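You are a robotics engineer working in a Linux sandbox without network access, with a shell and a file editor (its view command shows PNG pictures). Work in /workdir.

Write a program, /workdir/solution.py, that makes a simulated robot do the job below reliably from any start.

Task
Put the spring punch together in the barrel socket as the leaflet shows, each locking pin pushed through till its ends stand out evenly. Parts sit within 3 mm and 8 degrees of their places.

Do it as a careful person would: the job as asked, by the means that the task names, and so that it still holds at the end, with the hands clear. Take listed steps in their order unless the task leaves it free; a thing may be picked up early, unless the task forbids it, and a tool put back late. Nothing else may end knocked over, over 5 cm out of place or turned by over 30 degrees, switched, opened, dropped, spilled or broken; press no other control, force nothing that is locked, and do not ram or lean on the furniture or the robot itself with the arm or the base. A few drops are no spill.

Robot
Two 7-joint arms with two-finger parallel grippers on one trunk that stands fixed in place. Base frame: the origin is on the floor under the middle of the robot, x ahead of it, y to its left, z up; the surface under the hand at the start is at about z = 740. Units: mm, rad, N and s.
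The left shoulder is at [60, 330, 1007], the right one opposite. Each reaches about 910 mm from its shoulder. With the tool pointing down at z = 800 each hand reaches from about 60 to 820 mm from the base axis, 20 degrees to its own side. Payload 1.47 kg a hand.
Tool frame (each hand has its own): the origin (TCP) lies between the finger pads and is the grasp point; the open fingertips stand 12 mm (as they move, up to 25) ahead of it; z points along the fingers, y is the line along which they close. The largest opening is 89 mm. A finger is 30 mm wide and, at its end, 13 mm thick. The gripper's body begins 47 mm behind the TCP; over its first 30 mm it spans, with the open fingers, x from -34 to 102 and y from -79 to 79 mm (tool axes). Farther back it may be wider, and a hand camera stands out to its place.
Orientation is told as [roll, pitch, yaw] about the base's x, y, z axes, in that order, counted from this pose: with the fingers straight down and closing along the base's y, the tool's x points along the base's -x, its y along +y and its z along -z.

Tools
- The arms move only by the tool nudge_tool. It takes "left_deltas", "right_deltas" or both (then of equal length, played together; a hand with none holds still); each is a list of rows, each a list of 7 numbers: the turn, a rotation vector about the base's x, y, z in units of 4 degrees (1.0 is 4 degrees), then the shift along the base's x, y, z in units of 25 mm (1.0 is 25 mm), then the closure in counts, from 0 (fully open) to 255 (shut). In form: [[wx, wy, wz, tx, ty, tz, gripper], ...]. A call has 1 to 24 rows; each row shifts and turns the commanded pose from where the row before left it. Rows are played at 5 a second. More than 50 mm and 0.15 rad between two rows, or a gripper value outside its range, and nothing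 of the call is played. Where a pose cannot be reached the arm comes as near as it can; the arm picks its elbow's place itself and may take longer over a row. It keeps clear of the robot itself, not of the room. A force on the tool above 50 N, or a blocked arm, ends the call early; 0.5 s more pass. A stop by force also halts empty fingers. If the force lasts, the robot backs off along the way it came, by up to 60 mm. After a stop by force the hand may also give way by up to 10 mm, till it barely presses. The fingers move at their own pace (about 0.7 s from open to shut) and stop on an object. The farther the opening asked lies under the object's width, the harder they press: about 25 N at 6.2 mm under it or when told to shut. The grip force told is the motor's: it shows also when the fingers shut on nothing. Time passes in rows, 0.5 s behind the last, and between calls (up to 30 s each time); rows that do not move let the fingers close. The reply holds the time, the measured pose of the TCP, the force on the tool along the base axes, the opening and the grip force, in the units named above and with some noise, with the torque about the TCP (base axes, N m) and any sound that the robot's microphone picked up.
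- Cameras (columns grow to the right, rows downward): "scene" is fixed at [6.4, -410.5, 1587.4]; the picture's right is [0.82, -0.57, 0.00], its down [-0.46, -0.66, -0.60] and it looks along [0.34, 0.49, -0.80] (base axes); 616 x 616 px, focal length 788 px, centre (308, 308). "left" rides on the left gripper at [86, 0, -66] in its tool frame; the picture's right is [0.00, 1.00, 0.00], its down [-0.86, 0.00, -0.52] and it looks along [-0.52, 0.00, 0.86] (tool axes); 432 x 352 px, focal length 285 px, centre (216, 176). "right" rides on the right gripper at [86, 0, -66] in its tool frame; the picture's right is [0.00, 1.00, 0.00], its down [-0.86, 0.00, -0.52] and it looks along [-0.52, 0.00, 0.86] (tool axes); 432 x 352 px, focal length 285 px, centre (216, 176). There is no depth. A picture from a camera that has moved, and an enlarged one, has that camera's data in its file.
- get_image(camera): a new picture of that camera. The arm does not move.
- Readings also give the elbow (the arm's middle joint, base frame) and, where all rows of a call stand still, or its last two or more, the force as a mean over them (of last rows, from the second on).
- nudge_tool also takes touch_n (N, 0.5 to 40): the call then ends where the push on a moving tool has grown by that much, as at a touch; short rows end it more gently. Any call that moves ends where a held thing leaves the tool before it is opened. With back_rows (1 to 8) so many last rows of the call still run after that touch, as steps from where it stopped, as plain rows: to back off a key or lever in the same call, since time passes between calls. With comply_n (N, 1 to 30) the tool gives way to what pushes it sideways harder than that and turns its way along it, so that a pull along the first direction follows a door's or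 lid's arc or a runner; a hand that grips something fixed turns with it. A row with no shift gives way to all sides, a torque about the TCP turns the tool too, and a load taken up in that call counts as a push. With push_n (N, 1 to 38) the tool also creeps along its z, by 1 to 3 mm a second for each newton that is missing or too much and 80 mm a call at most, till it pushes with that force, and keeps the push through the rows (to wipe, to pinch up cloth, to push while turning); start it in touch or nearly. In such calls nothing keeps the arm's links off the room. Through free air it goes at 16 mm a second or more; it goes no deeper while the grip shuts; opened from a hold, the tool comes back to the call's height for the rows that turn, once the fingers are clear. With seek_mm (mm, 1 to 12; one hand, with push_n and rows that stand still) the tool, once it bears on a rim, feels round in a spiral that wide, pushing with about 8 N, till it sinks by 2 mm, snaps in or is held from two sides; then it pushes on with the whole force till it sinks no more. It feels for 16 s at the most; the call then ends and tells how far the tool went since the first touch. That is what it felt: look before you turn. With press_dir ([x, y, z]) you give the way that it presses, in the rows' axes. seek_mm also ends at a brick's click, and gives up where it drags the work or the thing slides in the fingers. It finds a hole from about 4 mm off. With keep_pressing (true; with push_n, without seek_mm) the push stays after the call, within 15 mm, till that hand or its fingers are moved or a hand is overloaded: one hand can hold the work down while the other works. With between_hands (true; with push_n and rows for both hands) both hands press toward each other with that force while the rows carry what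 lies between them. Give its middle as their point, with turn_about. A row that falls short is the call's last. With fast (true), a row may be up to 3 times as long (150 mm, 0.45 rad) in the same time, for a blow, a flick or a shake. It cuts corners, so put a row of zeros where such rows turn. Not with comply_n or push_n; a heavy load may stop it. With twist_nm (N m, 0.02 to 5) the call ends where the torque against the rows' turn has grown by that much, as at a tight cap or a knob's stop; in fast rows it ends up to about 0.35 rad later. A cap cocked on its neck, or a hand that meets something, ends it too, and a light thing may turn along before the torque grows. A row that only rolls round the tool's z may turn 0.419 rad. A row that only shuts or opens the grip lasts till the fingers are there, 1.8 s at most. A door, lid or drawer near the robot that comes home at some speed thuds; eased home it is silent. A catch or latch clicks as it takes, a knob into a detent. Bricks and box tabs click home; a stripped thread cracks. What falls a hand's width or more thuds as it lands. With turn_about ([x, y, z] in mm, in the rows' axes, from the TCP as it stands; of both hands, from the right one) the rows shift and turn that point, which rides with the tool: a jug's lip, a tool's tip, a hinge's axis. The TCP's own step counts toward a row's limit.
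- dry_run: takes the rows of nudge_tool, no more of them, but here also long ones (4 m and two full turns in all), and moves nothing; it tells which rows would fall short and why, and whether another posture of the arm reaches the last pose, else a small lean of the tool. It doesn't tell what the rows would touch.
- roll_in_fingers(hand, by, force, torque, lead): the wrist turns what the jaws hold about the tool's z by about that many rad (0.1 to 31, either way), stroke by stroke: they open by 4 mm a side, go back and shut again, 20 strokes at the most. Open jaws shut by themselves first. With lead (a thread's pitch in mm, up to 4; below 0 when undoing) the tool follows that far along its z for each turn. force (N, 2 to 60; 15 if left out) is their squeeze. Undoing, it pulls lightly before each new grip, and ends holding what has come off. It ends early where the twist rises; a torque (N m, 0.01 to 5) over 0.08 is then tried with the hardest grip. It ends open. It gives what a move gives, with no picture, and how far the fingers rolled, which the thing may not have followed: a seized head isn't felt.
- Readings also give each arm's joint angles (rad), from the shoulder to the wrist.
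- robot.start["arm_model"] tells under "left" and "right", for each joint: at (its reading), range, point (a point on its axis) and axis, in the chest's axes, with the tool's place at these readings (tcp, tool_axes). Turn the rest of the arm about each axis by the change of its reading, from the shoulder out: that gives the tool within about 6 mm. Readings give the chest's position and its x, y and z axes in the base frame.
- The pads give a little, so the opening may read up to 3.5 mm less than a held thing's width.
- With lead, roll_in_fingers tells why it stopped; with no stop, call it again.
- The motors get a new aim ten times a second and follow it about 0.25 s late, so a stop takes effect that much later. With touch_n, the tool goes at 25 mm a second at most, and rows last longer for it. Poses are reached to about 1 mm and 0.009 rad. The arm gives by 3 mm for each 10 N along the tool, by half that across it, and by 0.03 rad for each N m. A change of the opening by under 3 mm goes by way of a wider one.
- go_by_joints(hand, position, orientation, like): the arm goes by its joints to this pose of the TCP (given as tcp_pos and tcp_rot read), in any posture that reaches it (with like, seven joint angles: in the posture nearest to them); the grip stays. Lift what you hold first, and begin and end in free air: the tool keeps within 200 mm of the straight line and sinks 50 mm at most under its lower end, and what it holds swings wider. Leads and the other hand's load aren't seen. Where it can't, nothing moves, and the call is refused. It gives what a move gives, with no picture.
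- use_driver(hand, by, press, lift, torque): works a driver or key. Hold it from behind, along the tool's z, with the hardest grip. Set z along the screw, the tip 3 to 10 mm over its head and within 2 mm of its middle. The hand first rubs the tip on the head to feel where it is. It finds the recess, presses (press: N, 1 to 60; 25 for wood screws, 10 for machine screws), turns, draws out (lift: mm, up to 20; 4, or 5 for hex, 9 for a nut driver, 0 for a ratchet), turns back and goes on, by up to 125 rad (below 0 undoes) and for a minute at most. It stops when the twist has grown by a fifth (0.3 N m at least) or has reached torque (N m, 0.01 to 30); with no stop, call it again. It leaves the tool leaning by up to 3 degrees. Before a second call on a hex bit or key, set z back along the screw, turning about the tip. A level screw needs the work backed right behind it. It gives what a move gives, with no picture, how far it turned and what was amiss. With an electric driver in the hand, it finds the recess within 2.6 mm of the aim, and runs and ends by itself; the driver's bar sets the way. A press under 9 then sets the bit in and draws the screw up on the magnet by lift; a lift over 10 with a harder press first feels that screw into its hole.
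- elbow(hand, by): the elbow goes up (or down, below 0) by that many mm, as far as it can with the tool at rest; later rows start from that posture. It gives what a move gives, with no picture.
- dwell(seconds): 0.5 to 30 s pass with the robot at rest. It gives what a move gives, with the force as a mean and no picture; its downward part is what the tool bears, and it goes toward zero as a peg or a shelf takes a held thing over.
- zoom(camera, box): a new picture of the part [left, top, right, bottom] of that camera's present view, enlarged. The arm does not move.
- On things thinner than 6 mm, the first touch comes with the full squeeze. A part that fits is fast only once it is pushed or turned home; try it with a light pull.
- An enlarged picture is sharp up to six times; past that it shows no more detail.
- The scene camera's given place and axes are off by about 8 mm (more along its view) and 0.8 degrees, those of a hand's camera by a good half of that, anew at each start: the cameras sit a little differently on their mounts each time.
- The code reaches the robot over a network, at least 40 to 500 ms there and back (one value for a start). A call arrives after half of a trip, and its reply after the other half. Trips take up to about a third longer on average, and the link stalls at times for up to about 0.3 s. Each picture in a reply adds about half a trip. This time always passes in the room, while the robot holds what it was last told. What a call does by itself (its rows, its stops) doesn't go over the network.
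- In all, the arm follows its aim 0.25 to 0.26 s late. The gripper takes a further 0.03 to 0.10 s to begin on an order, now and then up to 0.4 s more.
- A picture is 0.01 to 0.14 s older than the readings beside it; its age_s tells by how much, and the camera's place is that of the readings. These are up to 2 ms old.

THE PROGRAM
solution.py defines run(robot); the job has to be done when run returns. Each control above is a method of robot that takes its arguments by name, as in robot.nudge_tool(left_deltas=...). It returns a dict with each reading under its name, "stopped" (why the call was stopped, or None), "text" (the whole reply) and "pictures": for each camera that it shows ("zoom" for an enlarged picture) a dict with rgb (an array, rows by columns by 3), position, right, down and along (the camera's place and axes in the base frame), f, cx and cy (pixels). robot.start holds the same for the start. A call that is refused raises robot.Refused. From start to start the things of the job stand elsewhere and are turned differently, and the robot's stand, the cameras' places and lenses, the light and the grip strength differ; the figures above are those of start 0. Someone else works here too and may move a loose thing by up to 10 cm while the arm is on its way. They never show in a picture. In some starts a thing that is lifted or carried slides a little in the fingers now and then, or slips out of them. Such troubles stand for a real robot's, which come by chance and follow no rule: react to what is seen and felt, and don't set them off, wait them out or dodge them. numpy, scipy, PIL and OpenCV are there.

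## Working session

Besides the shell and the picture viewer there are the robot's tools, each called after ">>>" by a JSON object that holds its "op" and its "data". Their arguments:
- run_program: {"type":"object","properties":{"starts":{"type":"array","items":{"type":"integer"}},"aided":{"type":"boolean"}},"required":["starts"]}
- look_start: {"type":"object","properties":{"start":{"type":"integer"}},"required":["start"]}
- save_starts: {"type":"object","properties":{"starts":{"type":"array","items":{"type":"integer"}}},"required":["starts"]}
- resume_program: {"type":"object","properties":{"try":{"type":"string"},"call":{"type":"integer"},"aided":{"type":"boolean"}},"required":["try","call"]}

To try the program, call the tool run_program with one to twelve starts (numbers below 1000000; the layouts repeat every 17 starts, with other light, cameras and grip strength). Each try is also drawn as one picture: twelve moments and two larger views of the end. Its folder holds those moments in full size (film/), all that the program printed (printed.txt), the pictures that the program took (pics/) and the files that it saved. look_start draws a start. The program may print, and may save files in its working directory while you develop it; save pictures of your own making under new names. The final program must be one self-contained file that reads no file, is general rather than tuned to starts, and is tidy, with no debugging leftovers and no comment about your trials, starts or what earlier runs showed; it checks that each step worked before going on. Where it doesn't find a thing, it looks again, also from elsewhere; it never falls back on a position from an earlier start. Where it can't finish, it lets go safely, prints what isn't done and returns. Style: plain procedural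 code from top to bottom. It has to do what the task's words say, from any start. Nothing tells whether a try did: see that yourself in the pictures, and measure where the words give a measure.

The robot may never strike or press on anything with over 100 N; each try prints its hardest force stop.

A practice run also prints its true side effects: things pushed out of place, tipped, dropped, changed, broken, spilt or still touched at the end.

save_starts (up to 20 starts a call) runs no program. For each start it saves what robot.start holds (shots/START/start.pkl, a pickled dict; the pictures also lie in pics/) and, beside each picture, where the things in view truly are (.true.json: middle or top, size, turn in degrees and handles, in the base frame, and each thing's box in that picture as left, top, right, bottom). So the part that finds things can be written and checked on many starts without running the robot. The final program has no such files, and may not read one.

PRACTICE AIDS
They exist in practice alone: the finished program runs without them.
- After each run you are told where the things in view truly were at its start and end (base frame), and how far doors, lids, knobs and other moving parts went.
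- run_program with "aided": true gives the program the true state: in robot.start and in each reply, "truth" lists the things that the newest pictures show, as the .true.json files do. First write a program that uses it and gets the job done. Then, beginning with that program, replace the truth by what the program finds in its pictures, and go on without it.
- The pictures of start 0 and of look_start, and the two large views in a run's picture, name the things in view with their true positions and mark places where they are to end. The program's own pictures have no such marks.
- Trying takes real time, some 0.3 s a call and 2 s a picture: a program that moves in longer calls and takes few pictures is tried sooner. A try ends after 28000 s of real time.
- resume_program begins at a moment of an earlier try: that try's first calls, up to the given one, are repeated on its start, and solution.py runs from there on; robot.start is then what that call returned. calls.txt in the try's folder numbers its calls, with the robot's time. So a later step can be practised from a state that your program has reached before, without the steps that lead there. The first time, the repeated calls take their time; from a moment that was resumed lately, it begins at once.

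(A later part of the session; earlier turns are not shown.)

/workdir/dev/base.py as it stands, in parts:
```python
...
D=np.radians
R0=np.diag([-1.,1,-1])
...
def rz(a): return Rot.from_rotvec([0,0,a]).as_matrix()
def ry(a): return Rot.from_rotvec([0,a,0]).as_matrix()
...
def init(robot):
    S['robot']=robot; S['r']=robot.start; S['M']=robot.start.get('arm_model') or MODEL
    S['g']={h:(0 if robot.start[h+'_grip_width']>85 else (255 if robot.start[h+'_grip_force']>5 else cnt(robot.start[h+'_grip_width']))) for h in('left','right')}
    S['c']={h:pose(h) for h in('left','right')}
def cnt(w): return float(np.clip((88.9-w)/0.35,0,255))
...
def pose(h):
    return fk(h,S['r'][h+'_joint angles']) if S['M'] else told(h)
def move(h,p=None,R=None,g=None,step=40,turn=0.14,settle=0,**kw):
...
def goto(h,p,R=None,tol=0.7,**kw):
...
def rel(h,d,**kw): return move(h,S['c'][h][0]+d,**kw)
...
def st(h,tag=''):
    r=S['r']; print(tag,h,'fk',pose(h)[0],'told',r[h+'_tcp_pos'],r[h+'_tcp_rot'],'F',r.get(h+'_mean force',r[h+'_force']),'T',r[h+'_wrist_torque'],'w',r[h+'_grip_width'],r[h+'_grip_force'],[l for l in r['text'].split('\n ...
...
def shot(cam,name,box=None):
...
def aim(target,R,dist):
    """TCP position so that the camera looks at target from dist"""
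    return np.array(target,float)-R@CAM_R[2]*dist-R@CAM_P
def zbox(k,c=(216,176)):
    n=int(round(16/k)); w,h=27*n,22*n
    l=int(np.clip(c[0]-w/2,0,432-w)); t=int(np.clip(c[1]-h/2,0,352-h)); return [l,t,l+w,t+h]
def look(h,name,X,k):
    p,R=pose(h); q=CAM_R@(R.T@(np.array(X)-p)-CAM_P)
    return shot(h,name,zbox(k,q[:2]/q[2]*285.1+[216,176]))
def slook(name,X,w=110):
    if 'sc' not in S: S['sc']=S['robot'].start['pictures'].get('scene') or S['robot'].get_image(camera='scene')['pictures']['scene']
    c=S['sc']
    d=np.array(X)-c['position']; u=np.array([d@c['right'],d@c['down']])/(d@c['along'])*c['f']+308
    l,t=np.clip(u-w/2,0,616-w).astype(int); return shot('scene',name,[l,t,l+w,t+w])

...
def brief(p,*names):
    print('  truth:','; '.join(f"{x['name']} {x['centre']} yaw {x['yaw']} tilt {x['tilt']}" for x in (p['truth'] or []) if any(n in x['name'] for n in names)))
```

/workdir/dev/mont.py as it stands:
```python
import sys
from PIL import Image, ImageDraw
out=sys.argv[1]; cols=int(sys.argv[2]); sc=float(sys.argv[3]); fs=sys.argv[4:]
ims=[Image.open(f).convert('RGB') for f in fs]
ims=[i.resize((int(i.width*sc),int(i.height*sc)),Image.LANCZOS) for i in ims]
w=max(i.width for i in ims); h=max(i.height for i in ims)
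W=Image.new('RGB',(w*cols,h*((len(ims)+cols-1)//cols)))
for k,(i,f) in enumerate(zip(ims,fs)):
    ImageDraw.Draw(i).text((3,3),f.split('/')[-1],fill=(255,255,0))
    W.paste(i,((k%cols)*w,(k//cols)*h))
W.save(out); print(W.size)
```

>>> {"op": "resume_program", "data": {"try": "010_start0", "call": 169, "aided": true}}

```text
start 0: the program ran to its end; ended at 264 s after 29 calls; force stops 0; side effects: none; picture: runs/011_start0/film.png
truly, at the start (base frame, mm): drilled barrel middle [449.0, 73.0, 782.0], turned -78.0 degrees; return spring middle [374.0, 162.0, 768.0], turned -88.0 degrees; pointed plunger middle [375.0, 104.0, 816.0], turned -88.0 degrees; locking pin middle [241.0, -180.0, 743.0], turned -90.0 degrees; outer spring middle [423.0, -129.0, 759.0], turned 65.0 degrees; brass collar middle [254.0, 58.0, 744.0], turned -128.0 degrees; locking pin middle [238.0, -117.0, 743.0], turned 158.0 degrees; pin rest middle [327.0, -160.0, 752.0], turned -90.0 degrees; plunger stand middle [374.0, 164.0, 765.0], turned -88.0 degrees; leaflet middle [653.0, -10.0, 873.0], turned -99.0 degrees; scrap tray middle [442.0, -550.0, 754.0], turned -90.0 degrees
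truly, at the end (base frame, mm): drilled barrel middle [317.0, -10.0, 792.0], turned -89.0 degrees; pointed plunger middle [318.0, -10.0, 828.0], turned -89.0 degrees; locking pin middle [317.0, -13.0, 822.0], turned -88.0 degrees; outer spring middle [423.0, -129.0, 759.0], turned 65.0 degrees; brass collar middle [254.0, 58.0, 744.0], turned -128.0 degrees; locking pin middle [238.0, -117.0, 743.0], turned 158.0 degrees; pin rest middle [327.0, -160.0, 752.0], turned -90.0 degrees; plunger stand middle [372.0, 164.0, 765.0], turned -88.0 degrees; leaflet middle [653.0, -10.0, 873.0], turned -99.0 degrees
69] F [-0.35, 0.05, -0.05] T [-0.01, 0.0, 0.03] w 6.3 24.1 
  truth: drilled barrel [317.0, -10.0, 793.0] yaw -90.0 tilt 0; pointed plunger [318.0, -10.0, 828.0] yaw -90.0 tilt 0; locking pin [318.0, -37.0, 822.0] yaw -90.0 tilt 50; locking pin [238.0, -117.0, 743.0] yaw 158.0 tilt 0; pin rest [327.0, -160.0, 752.0] yaw -90.0 tilt 0
in right fk [303.43 -57.66 836.4 ] told [302.4, -58.7, 836.2] [0.787, -0.003, -1.569] F [-0.44, -0.18, 0.08] T [0.03, 0.01, -0.02] w 6.3 24.3 
  truth: drilled barrel [317.0, -10.0, 793.0] yaw -89.0 tilt 0; pointed plunger [318.0, -10.0, 828.0] yaw -89.0 tilt 0; locking pin [318.0, -30.0, 821.0] yaw -88.0 tilt 51; locking pin [238.0, -117.0, 743.0] yaw 158.0 tilt 0; pin rest [327.0, -160.0, 752.0] yaw -90.0 tilt 0
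in right fk [302.39 -51.6  837.44] told [302.5, -52.4, 835.8] [0.787, -0.003, -1.57] F [0.43, 0.09, 0.07] T [0.01, 0.04, -0.03] w 6.3 24.6 
  truth: drilled barrel [317.0, -10.0, 792.0] yaw -89.0 tilt 0; pointed plunger [317.0, -10.0, 828.0] yaw -89.0 tilt 1; locking pin [317.0, -24.0, 822.0] yaw -88.0 tilt 51; locking pin [238.0, -117.0, 743.0] yaw 158.0 tilt 0; pin rest [327.0, -160.0, 752.0] yaw -90.0 tilt 0
in right fk [302.41 -44.1  836.82] told [303.6, -43.7, 837.4] [0.787, -0.003, -1.57] F [-0.37, 0.12, -0.14] T [-0.01, 0.01, -0.01] w 6.3 24.5 
  truth: drilled barrel [317.0, -10.0, 792.0] yaw -89.0 tilt 0; pointed plunger [317.0, -10.0, 828.0] yaw -89.0 tilt 0; locking pin [317.0, -16.0, 822.0] yaw -88.0 tilt 52; locking pin [238.0, -117.0, 743.0] yaw 158.0 tilt 0; pin rest [327.0, -160.0, 752.0] yaw -90.0 tilt 0
STOP stopped in row 4 (right hand): the force on the tool changed by as muc
in right fk [302.45 -40.75 836.6 ] told [302.5, -41.2, 837.3] [0.789, -0.002, -1.571] F [-0.35, -0.53, 1.41] T [0.04, -0.06, 0.01] w 6.3 23.4 
  truth: drilled barrel [317.0, -10.0, 793.0] yaw -89.0 tilt 0; pointed plunger [318.0, -10.0, 828.0] yaw -89.0 tilt 0; locking pin [318.0, -13.0, 822.0] yaw -88.0 tilt 52; locking pin [238.0, -117.0, 743.0] yaw 158.0 tilt 0; pin rest [327.0, -160.0, 752.0] yaw -90.0 tilt 0
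open right fk [302.36 -41.05 836.35] told [302.2, -41.4, 837.0] [0.789, -0.002, -1.569] F [-0.09, 0.13, 0.41] T [-0.01, -0.01, 0.02] w 13.9 0.1 
  truth: drilled barrel [317.0, -10.0, 792.0] yaw -89.0 tilt 0; pointed plunger [318.0, -10.0, 828.0] yaw -89.0 tilt 0; locking pin [317.0, -13.0, 822.0] yaw -88.0 tilt 56; locking pin [238.0, -117.0, 743.0] yaw 158.0 tilt 0; pin rest [327.0, -160.0, 752.0] yaw -90.0 tilt 0
```

```bash
cd /workdir/runs; d=$(ls -d */ | tail -1); cd $d; echo $d; tail -1 calls.txt; python3 ../../dev/mont.py /tmp/b.png 4 0.8 i?.png; python3 ../../dev/mont.py /tmp/a.png 2 .8 j?.png
```

```text
011_start0/
198 263.6 s zoom
(1380, 562)
(984, 492)
```

View /tmp/b.png

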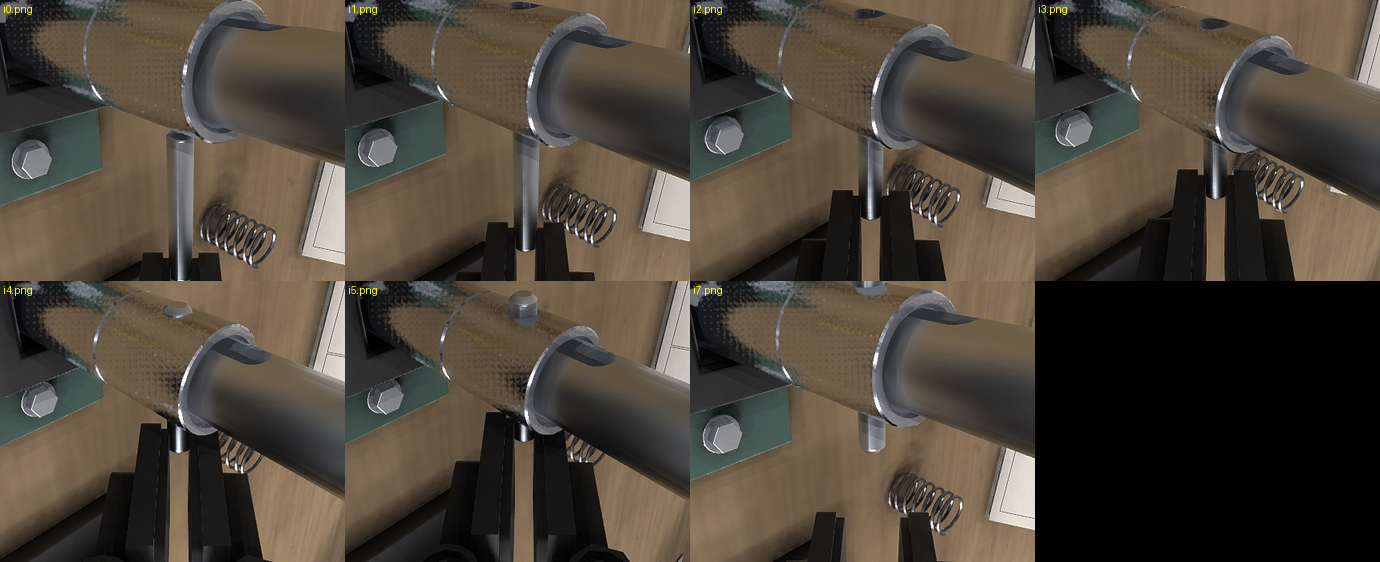

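```bash
cd /workdir/dev && cat > e8.py <<'EOF'
def run(robot):
    robot.start.update(robot.dwell(seconds=0.5))
    init(robot)
    K=np.array([317.3,-9.6,0]); h='right'
    R=ry(D(-45))@rz(D(-90))@R0
    # push the pin with shut fingers
    move(h,g=255,settle=1)
    def at(y,z): return K+[0,y,z]-R@np.array([15,0,19])
    goto(h,at(-36,822),R)
    move(h,at(-20,822),step=1.5,touch_n=3); st(h,'push')
    goto(h,at(-50,822),R)
    brief(look(h,'i0',K+[0,-12,820],2),'pin','barrel','pointed')
    move(h,at(-90,930),R,g=cnt(40))
    move(h,[423,-129,930],R0)
    goto(h,[423,-129,820],R0); shot(h,'s0',zbox(2,(216,150)))
    goto(h,[423,-129,788],R0)
    move(h,g=255,settle=2); st(h,'grip')
    move(h,[423,-129,970]); shot(h,'s1',zbox(2,(216,200)))
    goto(h,K+[0,0,952],R0); shot(h,'s2',zbox(2,(216,200)))
    move(h,K+[0,0,875],step=3,touch_n=3); st(h,'in')
    brief(shot(h,'s3',zbox(2,(216,200))),'outer','pointed')
    move(h,g=cnt(36),settle=2)
    move(h,K+[0,0,980]); brief(shot(h,'s4',zbox(2,(216,150))),'outer','pointed','pin')
    move(h,[254,58,980],rz(D(-90))@R0,g=cnt(40))
    goto(h,[254,58,900]); 
    R=rz(D(-90))@R0
    move(h,[254,58,860],step=5,touch_n=3); st(h,'c0')
    slook('j0',K+[-40,40,850],220)
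    goto(h,[254,58,775]); move(h,[254,58,760],step=1.5,touch_n=3); st(h,'table')
    move(h,g=255,settle=2); st(h,'grip')
    move(h,[254,58,950]); shot(h,'c1',zbox(2,(216,200)))
    goto(h,K+[0,0,930],R); shot(h,'c2',zbox(2,(216,200)))
    move(h,K+[0,0,890],step=2,touch_n=3); st(h,'in')
    move(h,g=cnt(36),settle=2)
    move(h,K+[0,0,980]); brief(shot(h,'c4',zbox(2,(216,150))),'outer','pointed','collar')
    # pin 2: centre (238,-117) yaw 158
    u=np.array([np.cos(D(158)),np.sin(D(158)),0]); R=rz(D(-22))@R0
    c=np.array([238,-117,0])-u*(20-8+15)
    move(h,c+[0,0,980],R,g=cnt(16))
    goto(h,c+[0,0,775],R); move(h,c+[0,0,760],step=1.5,touch_n=3); st(h,'table')
    move(h,g=255,settle=2); st(h,'grip')
    move(h,c+[0,0,930]); R=rz(D(-90))@R0
    tip=np.array([47,0,22.3])
    def at(y,z): return K+[0,y,z]-R@tip
    move(h,at(-40,930),R)
    goto(h,at(-13,885.5),R); brief(shot(h,'p0',zbox(2,(216,150))),'pin','pointed','collar')
    slook('j1',K+[0,-12,870],104)
    move(h,at(20,885.5),step=1.5,touch_n=3); st(h,'in')
    move(h,g=cnt(14),settle=2); st(h,'open')
    rel(h,[0,-25,0]); rel(h,[0,0,50])
    brief(shot(h,'p1',zbox(2,(216,150))),'pin','pointed','collar','barrel')
    slook('j2',K+[0,-12,850],104)
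EOF
cat base.py e8.py > ../solution.py
```

```text
(no output)
```

>>> {"op": "resume_program", "data": {"try": "011_start0", "call": 197, "aided": true}}

```text
start 0: the program ran to its end; ended at 391 s after 88 calls; force stops 0; side effects: none; picture: runs/012_start0/film.png
truly, at the start (base frame, mm): drilled barrel middle [449.0, 73.0, 782.0], turned -78.0 degrees; return spring middle [374.0, 162.0, 768.0], turned -88.0 degrees; pointed plunger middle [375.0, 104.0, 816.0], turned -88.0 degrees; locking pin middle [241.0, -180.0, 743.0], turned -90.0 degrees; outer spring middle [423.0, -129.0, 759.0], turned 65.0 degrees; brass collar middle [254.0, 58.0, 744.0], turned -128.0 degrees; locking pin middle [238.0, -117.0, 743.0], turned 158.0 degrees; pin rest middle [327.0, -160.0, 752.0], turned -90.0 degrees; plunger stand middle [374.0, 164.0, 765.0], turned -88.0 degrees; leaflet middle [653.0, -10.0, 873.0], turned -99.0 degrees; scrap tray middle [442.0, -550.0, 754.0], turned -90.0 degrees
truly, at the end (base frame, mm): drilled barrel middle [317.0, -10.0, 792.0], turned -89.0 degrees; pointed plunger middle [317.0, -10.0, 828.0], turned -90.0 degrees; locking pin middle [318.0, -9.0, 822.0], turned -90.0 degrees; outer spring middle [426.0, -162.0, 752.0], turned -165.0 degrees; brass collar middle [317.0, -10.0, 839.0], turned -136.0 degrees; locking pin middle [216.0, -174.0, 743.0], turned 158.0 degrees; pin rest middle [327.0, -160.0, 752.0], turned -90.0 degrees; plunger stand middle [372.0, 164.0, 765.0], turned -88.0 degrees; leaflet middle [653.0, -10.0, 873.0], turned -99.0 degrees
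 told [319.5, -10.8, 922.3] [-0.004, 0.003, 0.004] F [-0.7, 0.1, -0.6] T [0.01, 0.0, 0.0] w 0.0 20.6 
  truth: pointed plunger [317.0, -10.0, 828.0] yaw -90.0 tilt 0; outer spring [426.0, -162.0, 752.0] yaw -165.0 tilt 90
  truth: pointed plunger [317.0, -11.0, 828.0] yaw -90.0 tilt 0; locking pin [318.0, -9.0, 822.0] yaw -90.0 tilt 56; outer spring [426.0, -162.0, 752.0] yaw -165.0 tilt 90; locking pin [238.0, -117.0, 743.0] yaw 158.0 tilt 0; pin rest [327.0, -160.0, 752.0] yaw -90.0 tilt 0
c0 right fk [253.06  54.95 861.32] told [253.4, 54.8, 860.8] [-0.001, 0.006, -1.567] F [-0.7, 0.3, 0.2] T [0.0, -0.01, -0.02] w 40.1 0.1 
STOP stopped in row 10 (right hand): the force on the tool changed by as mu
table right fk [252.45  60.09 764.73] told [253.3, 60.2, 764.9] [-0.002, -0.008, -1.568] F [-0.8, 0.2, 0.1] T [0.0, 0.02, 0.05] w 40.1 0.0 
grip right fk [253.29  59.91 765.54] told [253.4, 59.0, 765.8] [-0.002, -0.006, -1.568] F [0.68, -0.17, 1.9] T [0.01, -0.03, 0.0] w 25.7 24.8 
in right fk [317.15 -11.03 889.16] told [316.8, -11.4, 888.8] [0.0, 0.002, -1.565] F [0.5, 1.1, -0.3] T [0.04, -0.01, 0.0] w 25.0 25.0 
  truth: pointed plunger [317.0, -10.0, 828.0] yaw -90.0 tilt 0; outer spring [426.0, -162.0, 752.0] yaw -165.0 tilt 90; brass collar [317.0, -10.0, 839.0] yaw -136.0 tilt 0
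STOP stopped in row 8 (right hand): the force on the tool changed by as muc
table right fk [ 262.75 -126.24  765.15] told [262.7, -126.0, 765.4] [0.002, 0.004, -0.386] F [-1.3, -1.1, 0.3] T [-0.06, 0.01, 0.02] w 16.0 0.2 
grip right fk [ 262.09 -125.4   765.3 ] told [261.5, -125.7, 764.5] [0.002, 0.004, -0.386] F [-0.14, -0.07, 0.19] T [0.0, -0.02, 0.01] w 0.0 20.5 
  truth: pointed plunger [317.0, -10.0, 828.0] yaw -90.0 tilt 0; locking pin [318.0, -9.0, 822.0] yaw -90.0 tilt 56; brass collar [317.0, -10.0, 839.0] yaw -136.0 tilt 0; locking pin [216.0, -174.0, 743.0] yaw 158.0 tilt 56; pin rest [327.0, -160.0, 752.0] yaw -90.0 tilt 0
in right fk [316.08 -35.55 909.42] told [317.0, -35.7, 909.1] [0.006, -0.004, -1.564] F [0.1, 0.1, 0.4] T [0.01, 0.03, 0.02] w 0.0 20.3 
open right fk [316.34 -35.71 909.42] told [317.0, -35.9, 909.1] [0.006, -0.004, -1.564] F [0.0, 0.13, -0.04] T [0.01, 0.0, -0.02] w 14.2 0.1 
  truth: pointed plunger [317.0, -10.0, 828.0] yaw -90.0 tilt 0; locking pin [318.0, -9.0, 822.0] yaw -90.0 tilt 56; brass collar [317.0, -10.0, 839.0] yaw -136.0 tilt 0; locking pin [216.0, -174.0, 743.0] yaw 158.0 tilt 56; pin rest [327.0, -160.0, 752.0] yaw -90.0 tilt 0
```

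```bash
cd /workdir/runs; d=$(ls -d */ | tail -1); cd $d; echo $d; head -12 printed.txt | cut -c1-330;  tail -1 calls.txt; python3 ../../dev/mont.py /tmp/b.png 5 0.7 i?.png s?.png c?.png p?.png; python3 ../../dev/mont.py /tmp/a.png 3 .7 j?.png
```

```text
012_start0/
push right fk [302.98 -42.85 835.6 ] told [302.4, -42.6, 835.8] [0.779, -0.004, -1.574] F [-0.3, -0.8, 0.4] T [-0.01, -0.01, 0.01] w 0.1 18.2 
  truth: drilled barrel [317.0, -10.0, 792.0] yaw -89.0 tilt 0; pointed plunger [318.0, -10.0, 828.0] yaw -89.0 tilt 0; locking pin [318.0, -8.0, 822.0] yaw -90.0 tilt 56; locking pin [238.0, -117.0, 743.0] yaw 158.0 tilt 0; pin rest [327.0, -160.0, 752.0] yaw -90.0 tilt 0
grip right fk [ 422.78 -128.55  788.03] told [423.0, -127.6, 788.8] [0.004, 0.002, -0.001] F [0.16, -0.03, 0.05] T [0.03, -0.03, 0.01] w 23.6 25.2 
STOP stopped in row 5 (right hand): the held thing left the tool; the comma
STOP stopped in row 12 (right hand): the force on the tool changed by as mu
in right fk [318.31 -10.35 922.14] told [319.5, -10.8, 922.3] [-0.004, 0.003, 0.004] F [-0.7, 0.1, -0.6] T [0.01, 0.0, 0.0] w 0.0 20.6 
  truth: pointed plunger [317.0, -10.0, 828.0] yaw -90.0 tilt 0; outer spring [426.0, -162.0, 752.0] yaw -165.0 tilt 90
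  truth: pointed plunger [317.0, -11.0, 828.0] yaw -90.0 tilt 0; locking pin [318.0, -9.0, 822.0] yaw -90.0 tilt 56; outer spring [426.0, -162.0, 752.0] yaw -165.0 tilt 90; locking pin [238.0, -117.0, 743.0] yaw 158.0 tilt 0; pin rest [327.0, -160.0, 752.0] yaw -90.0 tilt 0
c0 right fk [253.06  54.95 861.32] told [253.4, 54.8, 860.8] [-0.001, 0.006, -1.567] F [-0.7, 0.3, 0.2] T [0.0, -0.01, -0.02] w 40.1 0.1 
STOP stopped in row 10 (right hand): the force on the tool changed by as mu
table right fk [252.45  60.09 764.73] told [253.3, 60.2, 764.9] [-0.002, -0.008, -1.568] F [-0.8, 0.2, 0.1] T [0.0, 0.02, 0.05] w 40.1 0.0 
grip right fk [253.29  59.91 765.54] told [253.4, 59.0, 765.8] [-0.002, -0.006, -1.568] F [0.68, -0.17, 1.9] T [0.01, -0.03, 0.0] w 25.7 24.8 
285 390.5 s zoom
(1510, 738)
(1293, 431)
```

View /tmp/b.png

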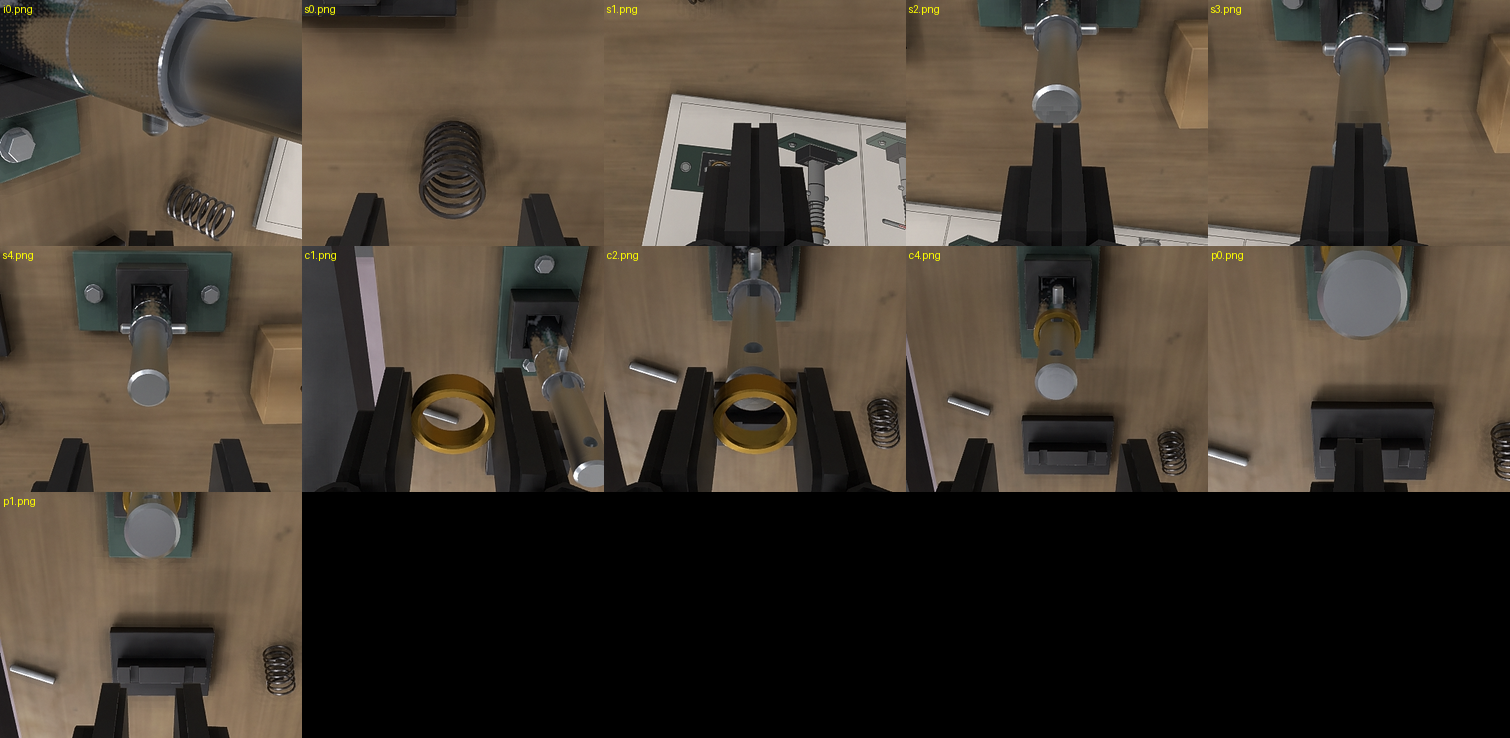

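View /tmp/a.png

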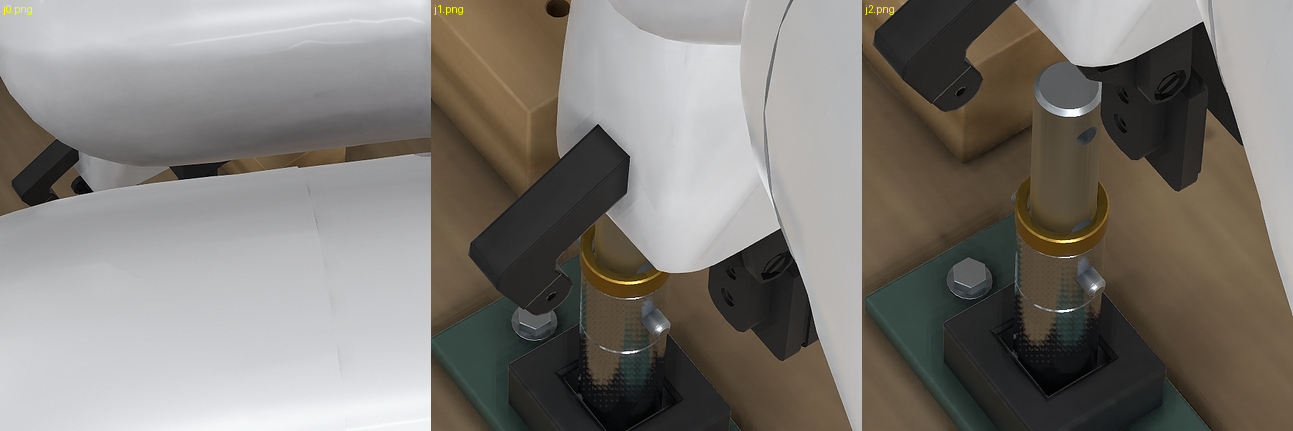

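```bash
mkdir -p /workdir/src && cd /workdir/src
cat > a_head.py <<'EOF'
"""Assemble the spring punch in the barrel socket, in the order of the leaflet.

Units are mm, rad and N; places are in the base frame unless a name says otherwise.
"""
from types import SimpleNamespace as Record

import cv2
import numpy as np
from scipy import ndimage

HANDS = ("left", "right")
SIDE = {"left": 1, "right": -1}
OTHER = {"left": "right", "right": "left"}
X, Y, Z = np.eye(3)
DOWN = np.diag([-1.0, 1.0, -1.0])
SHUT = 255

# The hand camera as it is meant to sit: its place and its right, down and along, in tool axes.
CAMERA_PLACE = np.array([86.0, 0.0, -66.0])
CAMERA_AXES = np.array([[0, 1, 0], [-0.8558, 0, -0.5173], [-0.5173, 0, 0.8558]])
CAMERA_LEAN = np.arctan2(0.5173, 0.8558)

# Radius and length of each part; a part's axis points to the end that is on top once it is fitted.
SIZE = {"barrel": (12.5, 85), "return spring": (5, 48), "plunger": (9, 140), "pin": (3, 40),
        "outer spring": (12, 38), "collar": (13, 8)}
POINT_LENGTH = 44

cell = Record()


class Setback(Exception):
    """A step did not go as planned and may be tried again."""


# ---------------------------------------------------------------- geometry

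def unit(vector):
    return vector / (np.linalg.norm(vector, axis=-1, keepdims=True) + 1e-12)


def turn(vector):
    """Rotation matrix of a rotation vector."""
    return cv2.Rodrigues(np.asarray(vector, float))[0]


def turn_vector(rotation):
    return cv2.Rodrigues(rotation)[0].ravel()


def swing(start, goal):
    """Rotation vector of the shortest turn from one direction to another."""
    normal = np.cross(start, goal)
    return unit(normal) * np.arctan2(np.linalg.norm(normal), start @ goal)


def heading(angle):
    return np.array([np.cos(angle), np.sin(angle), 0.0])


def wrap(angle, period=2 * np.pi):
    return (angle + period / 2) % period - period / 2


def axes_along(axis):
    """A rotation whose third column is the given direction."""
    across = unit(np.cross(Z if abs(axis[2]) < 0.9 else X, axis))
    return np.column_stack([across, np.cross(axis, across), axis])


def tool_axes(yaw, pitch=0.0, roll=0.0):
    """The tool pointing down, pitched about its closing line, rolled about its x and then yawed."""
    return turn(yaw * Z) @ turn(roll * X) @ turn(pitch * Y) @ DOWN


def yaw_and_tilt(axes):
    tilt = swing(-Z, axes[:, 2])
    flat = turn(-tilt) @ axes @ DOWN
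    return np.arctan2(flat[1, 0], flat[0, 0]), tilt


EOF
cat > b_motion.py <<'EOF'
# ---------------------------------------------------------------- the arms

def arm_chain(hand, joints):
    """Points on the joints, their axes, the TCP and the tool's axes at these joint angles."""
    model = cell.model[hand]
    rotation, shift = np.eye(3), cell.chest
    points, axes = [], []
    for point, axis, angle in zip(model["point"], model["axis"], joints - model["at"]):
        points.append(rotation @ point + shift)
        axes.append(rotation @ axis)
        rotation = rotation @ turn(axis * angle)
        shift = points[-1] - rotation @ point
    return np.array(points), np.array(axes), rotation @ model["tcp"] + shift, rotation @ model["tool_axes"].T


def joints_now(hand):
    return np.array(cell.reading[hand + "_joint angles"])


def pose_now(hand):
    """The TCP and tool axes, from the joint readings: these are finer than the pose readings."""
    return arm_chain(hand, joints_now(hand))[2:]


def solve_arm(hand, place, axes, joints):
    """Joint angles near the given ones that reach the pose, or None."""
    for _ in range(40):
        points, joint_axes, tcp, tool = arm_chain(hand, joints)
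        error = np.concatenate([(place - tcp) / 300, turn_vector(axes @ tool.T)])
        size = np.linalg.norm(error)
        if size < 0.002:
            return joints
        jacobian = np.hstack([np.cross(joint_axes, tcp - points) / 300, joint_axes]).T
        joints = joints + jacobian.T @ np.linalg.solve(jacobian @ jacobian.T + 0.002 * np.eye(6),
                                                       error * min(1, 0.4 / size))
    return None


def within_limits(hand, joints, margin):
    low, high = cell.model[hand]["range"].T
    return joints is not None and bool(np.all((joints > low + margin) & (joints < high - margin)))


def posture_for(hand, place, axes):
    """An elbow-up posture that reaches the pose with room to spare, or None."""
    bearing = np.arctan2(330 - SIDE[hand] * place[1], place[0] - 60)
    yaw, tilt = yaw_and_tilt(axes)
    joints = np.array([bearing + 0.3, -0.3, -0.3, 2.1, -0.1, 1.3, SIDE[hand] * yaw + bearing - np.pi])
    joints = solve_arm(hand, place, axes, joints)
    if joints is None:
        return None
    joints[6] = wrap(joints[6])
    return joints if within_limits(hand, joints, 0.2) and joints[3] > 0.45 else None


# ---------------------------------------------------------------- clearance

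def box(middle, axes, size):
    return Record(middle=np.asarray(middle, float), axes=axes, half=np.array(size) / 2, round=False)


def rod(start, end, radius):
    length = np.linalg.norm(end - start)
    return Record(middle=(start + end) / 2, axes=axes_along(unit(end - start)),
                  half=np.array([radius, radius, length / 2]), round=True)


def distance_to(solid, points):
    local = np.abs((points - solid.middle) @ solid.axes)
    if solid.round:
        beyond = np.column_stack([np.hypot(local[:, 0], local[:, 1]), local[:, 2]]) - solid.half[1:]
    else:
        beyond = local - solid.half
    return np.linalg.norm(np.maximum(beyond, 0), axis=1) + np.minimum(beyond.max(axis=1), 0)


def box_skin(x, y, z, spacing):
    """Points on the faces of a box given by its three ranges."""
    lines = [np.linspace(*span, int(np.ceil(abs(span[1] - span[0]) / spacing)) + 1) for span in (x, y, z)]
    grid = np.stack(np.meshgrid(*lines, indexing="ij"), axis=-1)
    outside = np.ones(grid.shape[:3], bool)
    outside[1:-1, 1:-1, 1:-1] = False
    return grid[outside]


HAND_BODY = np.vstack([box_skin(*spans, 10) for spans in [
    ((-28, 28), (-50, 50), (-65, -39)), ((-34, 34), (-53, 53), (-110, -65)),
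    ((-40, 40), (-53, 53), (-200, -110)), ((-8, 8), (-86, 86), (-86, -41)),
    ((70, 105), (-14, 14), (-100, -62)), ((35, 80), (-5, 5), (-128, -92)),
    ((-58, -32), (-18, 18), (-120, -79))]])


def fingertip_reach(opening):
    """How far the fingertips stand ahead of the TCP: the fingers swing on links 55 mm long."""
    return np.sqrt(55 ** 2 - (opening / 2 - 9) ** 2) - 30


def finger_points(opening):
    tip, inner = fingertip_reach(opening), opening / 2
    finger = np.vstack([box_skin((-16, 16), (inner, inner + 6.5), (tip - 9, tip), 4),
                        box_skin((-16, 16), (inner, inner + 13.5), (tip - 40, tip - 9), 6),
                        box_skin((-15, 15), (inner + 2, inner + 29), (-40, tip - 42), 9)])
    return np.vstack([finger, finger * [1, -1, 1]])


def part_solids(part):
    radius, length = SIZE[part.kind]
    foot, top = part.middle - part.axis * length / 2, part.middle + part.axis * length / 2
    if part.kind != "plunger":
        return [rod(foot, top, radius)]
    shoulder = foot + part.axis * POINT_LENGTH
    return [rod(shoulder, top, radius), rod(foot, shoulder, 3)]


def part_points(part):
    ring = np.array([heading(angle) for angle in np.arange(8) * np.pi / 4])
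    return np.vstack([solid.middle + (ring * solid.half[0] + level * Z) @ solid.axes.T
                      for solid in part_solids(part)
                      for level in np.linspace(-1, 1, int(solid.half[2] / 5) + 2) * solid.half[2]])


def arm_spine(hand, joints):
    """Points along the forearm and the wrist; these links are 55 mm thick around them."""
    points, axes, tcp, tool = arm_chain(hand, joints)
    forearm = np.linspace(points[3], points[4], 9)
    return np.vstack([forearm, np.linspace(points[4], tcp - 215 * tool[:, 2], 3)])


def arm_solids(hand):
    points, _, tcp, tool = arm_chain(hand, joints_now(hand))
    return [rod(points[3], points[4], 65), rod(points[4], tcp - 215 * tool[:, 2], 65),
            box(tcp + tool @ [23, 0, -150], tool, (164, 172, 222)), box(tcp - 7 * tool[:, 2], tool, (34, 130, 66))]


def obstacles(hand, without=()):
    """All solids that this hand has to keep clear of, other than the given parts."""
    solids = [solid for group in cell.fixtures.values() for solid in group] + arm_solids(OTHER[hand])
    return solids + [solid for part in cell.loose + cell.fitted if not any(part is skip for skip in without)
                     for solid in part_solids(part)]


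def gap(points, solids):
    """The least distance from these points to the solids; far ones count as 60 mm."""
    low, high = points.min(axis=0) - 60, points.max(axis=0) + 60
    least = 60.0
    for solid in solids:
        extent = np.abs(solid.axes) @ solid.half
        if np.all(solid.middle + extent > low) and np.all(solid.middle - extent < high):
            least = min(least, distance_to(solid, points).min())
    return least


def clearance(hand, place, axes, joints, tool_points, solids):
    """The least distance of the arm, the hand and the given points in tool axes from solids and bench."""
    points = place + np.vstack([HAND_BODY, tool_points]) @ axes.T
    spine = arm_spine(hand, joints)
    links = min(min(distance_to(solid, spine).min() for solid in solids), spine[:, 2].min() - cell.bench) - 65
    return min(gap(points, solids), points[:, 2].min() - cell.bench, links)


def carried_points(hand):
    """The fingers as they stand and what they hold, in tool axes."""
    fingers = finger_points(min(cell.reading[hand + "_grip_width"], 89))
    return fingers if cell.held[hand] is None else np.vstack([fingers, part_points(cell.held[hand])])


# ---------------------------------------------------------------- moving

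def poses_between(start, goal, spin, pace):
    """Poses from start to goal, at most pace mm apart, that yaw by spin on the way."""
    yaw, tilt = yaw_and_tilt(start[1])
    lean = yaw_and_tilt(goal[1])[1] - tilt
    count = max(np.linalg.norm(goal[0] - start[0]) / pace, np.hypot(spin, np.linalg.norm(lean)) / 0.13)
    count = max(1, int(np.ceil(count)))
    return [(start[0] + share * (goal[0] - start[0]), turn(tilt + share * lean) @ tool_axes(yaw + share * spin))
            for share in np.arange(1, count + 1) / count]


def shortest_spin(start_axes, goal_axes):
    return wrap(yaw_and_tilt(goal_axes)[0] - yaw_and_tilt(start_axes)[0])


def play(hand, poses, **options):
    """Lead the commanded pose through these poses. True if a touch that was asked for ended it."""
    rows, (place, axes) = [], cell.aim[hand]
    for next_place, next_axes in poses:
        rows.append([*(turn_vector(next_axes @ axes.T) / np.radians(4)), *((next_place - place) / 25),
                     cell.closure[hand]])
        place, axes = next_place, next_axes
    for first in range(0, len(rows), 24):
        chunk = np.array(rows[first:first + 24]).tolist()
        cell.reading = cell.robot.nudge_tool(**{hand + "_deltas": chunk}, **options)
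        reason = cell.reading["stopped"]
        if reason:
            cell.aim[hand] = pose_now(hand)
            if "as much as was asked" in reason:
                return True
            raise Setback(reason)
    cell.aim[hand] = (place, axes)
    return False


def slide(hand, place, axes=None, pace=30.0, **options):
    """Go straight to a pose. True if a touch ended the move."""
    axes = cell.aim[hand][1] if axes is None else axes
    spin = shortest_spin(cell.aim[hand][1], axes)
    return play(hand, poses_between(cell.aim[hand], (place, axes), spin, pace), **options)


def settle(hand, place, axes, tolerance=0.8, tries=5):
    """Go to a nearby pose and take out what the joints' play leaves of the error."""
    for _ in range(tries):
        tcp, tool = pose_now(hand)
        if np.linalg.norm(place - tcp) < tolerance and np.linalg.norm(turn_vector(axes @ tool.T)) < 0.01:
            return
        cell.aim[hand] = (tcp, tool)
        slide(hand, place, axes, pace=15.0)


def set_opening(hand, opening):
    """Open or shut the fingers and give the width at which they stop."""
    cell.closure[hand] = SHUT if opening == 0 else float(np.clip((88.9 - opening) / 0.35, 0, SHUT))
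    play(hand, [cell.aim[hand]] * 2)
    return cell.reading[hand + "_grip_width"]


def route_is_clear(hand, poses, margin):
    joints, points, solids = joints_now(hand), carried_points(hand), obstacles(hand)
    here = clearance(hand, *cell.aim[hand], joints, points, solids)
    for step, (place, axes) in enumerate(poses):
        joints = solve_arm(hand, place, axes, joints)
        if not within_limits(hand, joints, 0.01):
            return False
        needed = min(margin, here - 1) if step < 4 else margin
        if clearance(hand, place, axes, joints, points, solids) < needed:
            return False
    return True


def find_route(hand, place, axes, margin):
    """The lowest clear way to a pose: straight, or up, across and down."""
    start, goal = cell.aim[hand], (place, axes)
    pace = 45.0 if cell.held[hand] is None else 30.0
    spin = shortest_spin(start[1], axes)
    wanted = posture_for(hand, place, axes)
    if wanted is not None:
        spin += 2 * np.pi * np.round((SIDE[hand] * (wanted[6] - joints_now(hand)[6]) - spin) / (2 * np.pi))
    poses = poses_between(start, goal, spin, pace)
    if route_is_clear(hand, poses, margin + 4):
        return poses
    for back in (0, 80):
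        for lift in (0, 25, 50, 80, 120, 170, 230):
            level = max(start[0][2], place[2]) + lift
            corners = [start, (np.array([start[0][0] - back, start[0][1], level]), start[1]),
                       (np.array([place[0] - back, place[1], level]), axes), goal]
            poses = []
            for first, second, leg_spin in zip(corners, corners[1:], (0, spin, 0)):
                if leg_spin or np.linalg.norm(second[0] - first[0]) > 1:
                    poses += poses[-1:] + poses_between(first, second, leg_spin, pace)
            if route_is_clear(hand, poses, margin):
                return poses
    return None


def travel(hand, place, axes, margin=10.0):
    """Take the hand to a pose by a way that is clear of everything known."""
    if cell.reading[hand + "_elbow"][2] < cell.chest[2] + 120 and cell.aim[hand][0][2] > cell.bench + 120:
        cell.reading = cell.robot.elbow(hand=hand, by=150)
    poses = find_route(hand, place, axes, margin)
    if poses is None:
        raise Setback("no clear way for the %s hand" % hand)
    play(hand, poses)
    if np.linalg.norm(pose_now(hand)[0] - place) > 12:
        cell.aim[hand] = pose_now(hand)
        raise Setback("the %s hand fell short" % hand)


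def reachable(hand, place, axes, tool_points, solids, margin):
    joints = posture_for(hand, place, axes)
    return joints is not None and clearance(hand, place, axes, joints, tool_points, solids) >= margin


def park(hand):
    """Take the hand out of the way, to its own side."""
    place = np.array([290.0, SIDE[hand] * 400.0, cell.bench + 280])
    if np.linalg.norm(cell.aim[hand][0] - place) > 5:
        travel(hand, place, tool_axes(SIDE[hand] * 1.0))


EOF
cat > c_cam.py <<'EOF'
# ---------------------------------------------------------------- pictures

def camera_pose(view, mount):
    """Place and axes (rows) of a hand camera whose mount is off by this shift and rotation vector."""
    return view.tcp + view.tool @ (CAMERA_PLACE + mount[:3]), CAMERA_AXES @ (view.tool @ turn(mount[3:])).T


def project(view, points):
    local = (points - view.place) @ view.axes.T
    return local[..., :2] / local[..., 2:] * view.focal + view.centre


def take_view(hand, target=None, width=None):
    """A picture from a hand camera, enlarged to show about width mm around the target."""
    view = Record(hand=hand, focal=cell.focal[hand], centre=np.array([216.0, 176.0]),
                  opening=cell.reading[hand + "_grip_width"])
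    view.tcp, view.tool = pose_now(hand)
    view.place, view.axes = camera_pose(view, cell.mount[hand])
    share = 16 if target is None else width * view.focal / ((target - view.place) @ view.axes[2]) / 27
    if share > 15:
        picture = cell.robot.get_image(camera=hand)["pictures"][hand]
    else:
        size = np.array([27, 22]) * max(3, int(np.ceil(share)))
        corner = np.clip(project(view, target) - size / 2, 0, [432, 352] - size).astype(int)
        picture = cell.robot.zoom(camera=hand, box=[*corner.tolist(), *(corner + size).tolist()])["pictures"]["zoom"]
    view.rgb, view.focal = picture["rgb"], picture["f"]
    view.centre = np.array([picture["cx"], picture["cy"]])
    return view


def viewpoint(target, axes, distance):
    """The TCP at which the camera has the target in the middle of its picture."""
    return target - axes @ (CAMERA_AXES[2] * distance + CAMERA_PLACE)


def begin(robot):
    start = robot.start
    cell.robot, cell.reading = robot, start
    cell.chest = np.array([0.0, 0.0, start["chest position"][2]])
    cell.model = {hand: {key: np.array(value, float) for key, value in start["arm_model"][hand].items()}
                  for hand in HANDS}
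    cell.focal = {hand: start["pictures"][hand]["f"] for hand in HANDS}
    cell.mount = {hand: np.zeros(6) for hand in HANDS}
    cell.aim = {hand: pose_now(hand) for hand in HANDS}
    cell.closure = {hand: 0.0 for hand in HANDS}
    cell.held = {hand: None for hand in HANDS}
    cell.bench = 740.0
    cell.fixtures, cell.loose, cell.fitted = {}, [], []


EOF
cat > t_kin.py <<'EOF'
import pickle,time
np.set_printoptions(precision=2,suppress=True,linewidth=200)
d=pickle.load(open('/workdir/shots/1/start.pkl','rb'))
d['arm_model']=eval(open('/workdir/runs/002_start1/printed.txt').read().split('\n')[1])
begin(Record(start=d))
for h in HANDS:
    s=SIDE[h]
    for p,a in [((440,149*s,1045),(0,)),((317,-10,800),(0,)),((317,-10,800),(s*1.57,)),((317,-10,800),(s*3.14,)),((317,-10,800),(s*4.71,)),((300,-45*s,835),(s*1.57,0,-s*1.0)),((300,-45*s,835),(s*1.57,0,s*1.0)),((300,-45*s,835),(-s*1.57,0,s*1.0)),((300,-45*s,835),(-s*1.57,0,-s*1.0)),((220,-134,770),(s*2,)),((683,-79,770),(s*2,))]:
        t=time.time(); R=tool_axes(*a); q=posture_for(h,np.array(p,float),R)
        print(h,p,a,R[:,2],q,None if q is None else arm_chain(h,q)[0][[3,4]].round().tolist(),round(time.time()-t,3))
for s in (5,7,12):
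    d=pickle.load(open(f'/workdir/shots/{s}/start.pkl','rb')); c=d['pictures']['scene']
    u={5:(405,590),7:(450,572),12:(381,585)}[s]
    r=c['along']+c['right']*(u[0]-308)/c['f']+c['down']*(u[1]-308)/c['f']; print(c['position']+r*(740-c['position'][2])/r[2])
EOF
cat a_head.py b_motion.py c_cam.py t_kin.py > /tmp/t.py; OMP_NUM_THREADS=1 python3 /tmp/t.py; head -3 ../runs/011_start0/printed.txt | cut -c1-200
```

```text
left (440, 149, 1045) (0,) [ 0.  0. -1.] [ 0.76 -0.21 -0.29  2.03 -0.06  1.31 -2.65] [[62.0, 348.0, 1304.0], [373.0, 185.0, 1292.0]] 0.002
left (317, -10, 800) (0,) [ 0.  0. -1.] [ 1.26  0.16 -0.33  2.4   0.09  0.59 -2.29] [[106.0, 244.0, 1289.0], [267.0, 47.0, 1047.0]] 0.002
left (317, -10, 800) (1.57,) [ 0.  0. -1.] [ 1.26  0.16 -0.33  2.4   0.09  0.59 -0.72] [[106.0, 244.0, 1289.0], [267.0, 47.0, 1047.0]] 0.002
left (317, -10, 800) (3.14,) [ 0.  0. -1.] [ 1.26  0.16 -0.33  2.4   0.09  0.59  0.85] [[106.0, 244.0, 1289.0], [267.0, 47.0, 1047.0]] 0.002
left (317, -10, 800) (4.71,) [ 0.  0. -1.] [ 1.26  0.16 -0.33  2.4   0.09  0.59  2.42] [[106.0, 244.0, 1289.0], [267.0, 47.0, 1047.0]] 0.002
left (300, -45, 835) (1.57, 0, -1.0) [ 0.84 -0.   -0.54] [ 1.03  0.2   0.35  2.45 -1.47  1.05  0.98] [[100.0, 229.0, 1284.0], [126.0, -3.0, 1021.0]] 0.002
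left (300, -45, 835) (1.57, 0, 1.0) [-0.84  0.   -0.54] [ 1.07  0.77 -0.5   1.59  0.79  1.84 -1.24] [[196.0, 135.0, 1186.0], [469.0, -20.0, 1029.0]] 0.002
left (300, -45, 835) (-1.57, 0, 1.0) [ 0.84  0.   -0.54] [ 1.03  0.2   0.35  2.45 -1.47  1.05 -2.16] [[100.0, 228.0, 1284.0], [126.0, -3.0, 1022.0]] 0.002
left (300, -45, 835) (-1.57, 0, -1.0) [-0.84 -0.   -0.54] [ 1.07  0.77 -0.5   1.59  0.79  1.84  1.9 ] [[196.0, 135.0, 1186.0], [469.0, -20.0, 1029.0]] 0.002
left (220, -134, 770) (2,) [ 0.  0. -1.] [ 1.54  0.41 -0.3   2.16  0.21  0.6  -0.05] [[80.0, 168.0, 1256.0], [185.0, -66.0, 1017.0]] 0.002
left (683, -79, 770) (2,) [ 0.  0. -1.] None None 0.011
right (440, -149, 1045) (0,) [ 0.  0. -1.] [ 0.76 -0.21 -0.29  2.03 -0.06  1.31 -2.65] [[62.0, -348.0, 1304.0], [373.0, -185.0, 1292.0]] 0.001
right (317, -10, 800) (0,) [ 0.  0. -1.] [ 1.23  0.11 -0.33  2.46  0.07  0.57 -2.3 ] [[104.0, -258.0, 1293.0], [266.0, -67.0, 1047.0]] 0.002
right (317, -10, 800) (-1.57,) [ 0.  0. -1.] [ 1.23  0.11 -0.33  2.46  0.07  0.57 -0.73] [[104.0, -258.0, 1293.0], [266.0, -67.0, 1047.0]] 0.002
right (317, -10, 800) (-3.14,) [ 0.  0. -1.] [ 1.23  0.11 -0.33  2.46  0.07  0.57  0.84] [[104.0, -258.0, 1293.0], [266.0, -67.0, 1047.0]] 0.002
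right (317, -10, 800) (-4.71,) [ 0.  0. -1.] [ 1.23  0.11 -0.33  2.46  0.07  0.57  2.41] [[104.0, -258.0, 1293.0], [266.0, -67.0, 1047.0]] 0.002
right (300, 45, 835) (-1.57, 0, 1.0) [ 0.84  0.   -0.54] [ 1.03  0.2   0.35  2.45 -1.47  1.05  0.98] [[100.0, -229.0, 1284.0], [126.0, 3.0, 1022.0]] 0.002
right (300, 45, 835) (-1.57, 0, -1.0) [-0.84 -0.   -0.54] [ 1.07  0.77 -0.5   1.59  0.79  1.84 -1.24] [[196.0, -135.0, 1186.0], [469.0, 20.0, 1029.0]] 0.002
right (300, 45, 835) (1.57, 0, -1.0) [ 0.84 -0.   -0.54] [ 1.03  0.2   0.35  2.45 -1.47  1.05 -2.16] [[100.0, -228.0, 1284.0], [126.0, 3.0, 1022.0]] 0.002
right (300, 45, 835) (1.57, 0, 1.0) [-0.84  0.   -0.54] [ 1.07  0.77 -0.5   1.59  0.8   1.84  1.9 ] [[196.0, -135.0, 1186.0], [469.0, 20.0, 1029.0]] 0.002
right (220, -134, 770) (-2,) [ 0.  0. -1.] None None 0.002
right (683, -79, 770) (-2,) [ 0.  0. -1.] [ 0.57  0.96 -0.29  1.21  0.28  1.01 -0.9 ] [[294.0, -198.0, 1135.0], [609.0, -98.0, 1017.0]] 0.002
[-97.81 -25.16 740.  ]
[-99.33   2.08 740.  ]
[-82.28   2.61 740.  ]
 right fk [302.24 -71.8  837.11] told [301.7, -73.4, 837.5] [0.778, 0.0, -1.57] F [0.4, -0.3, 0.0] T [0.01, 0.0, -0.01] w 6.3 23.9 
[0.815, -0.229, 0.269, 2.827, -1.408, 0.621, 0.756] [40.1, -331.3, 1303.1]
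[ 244.82 -145.14  896.37]
```

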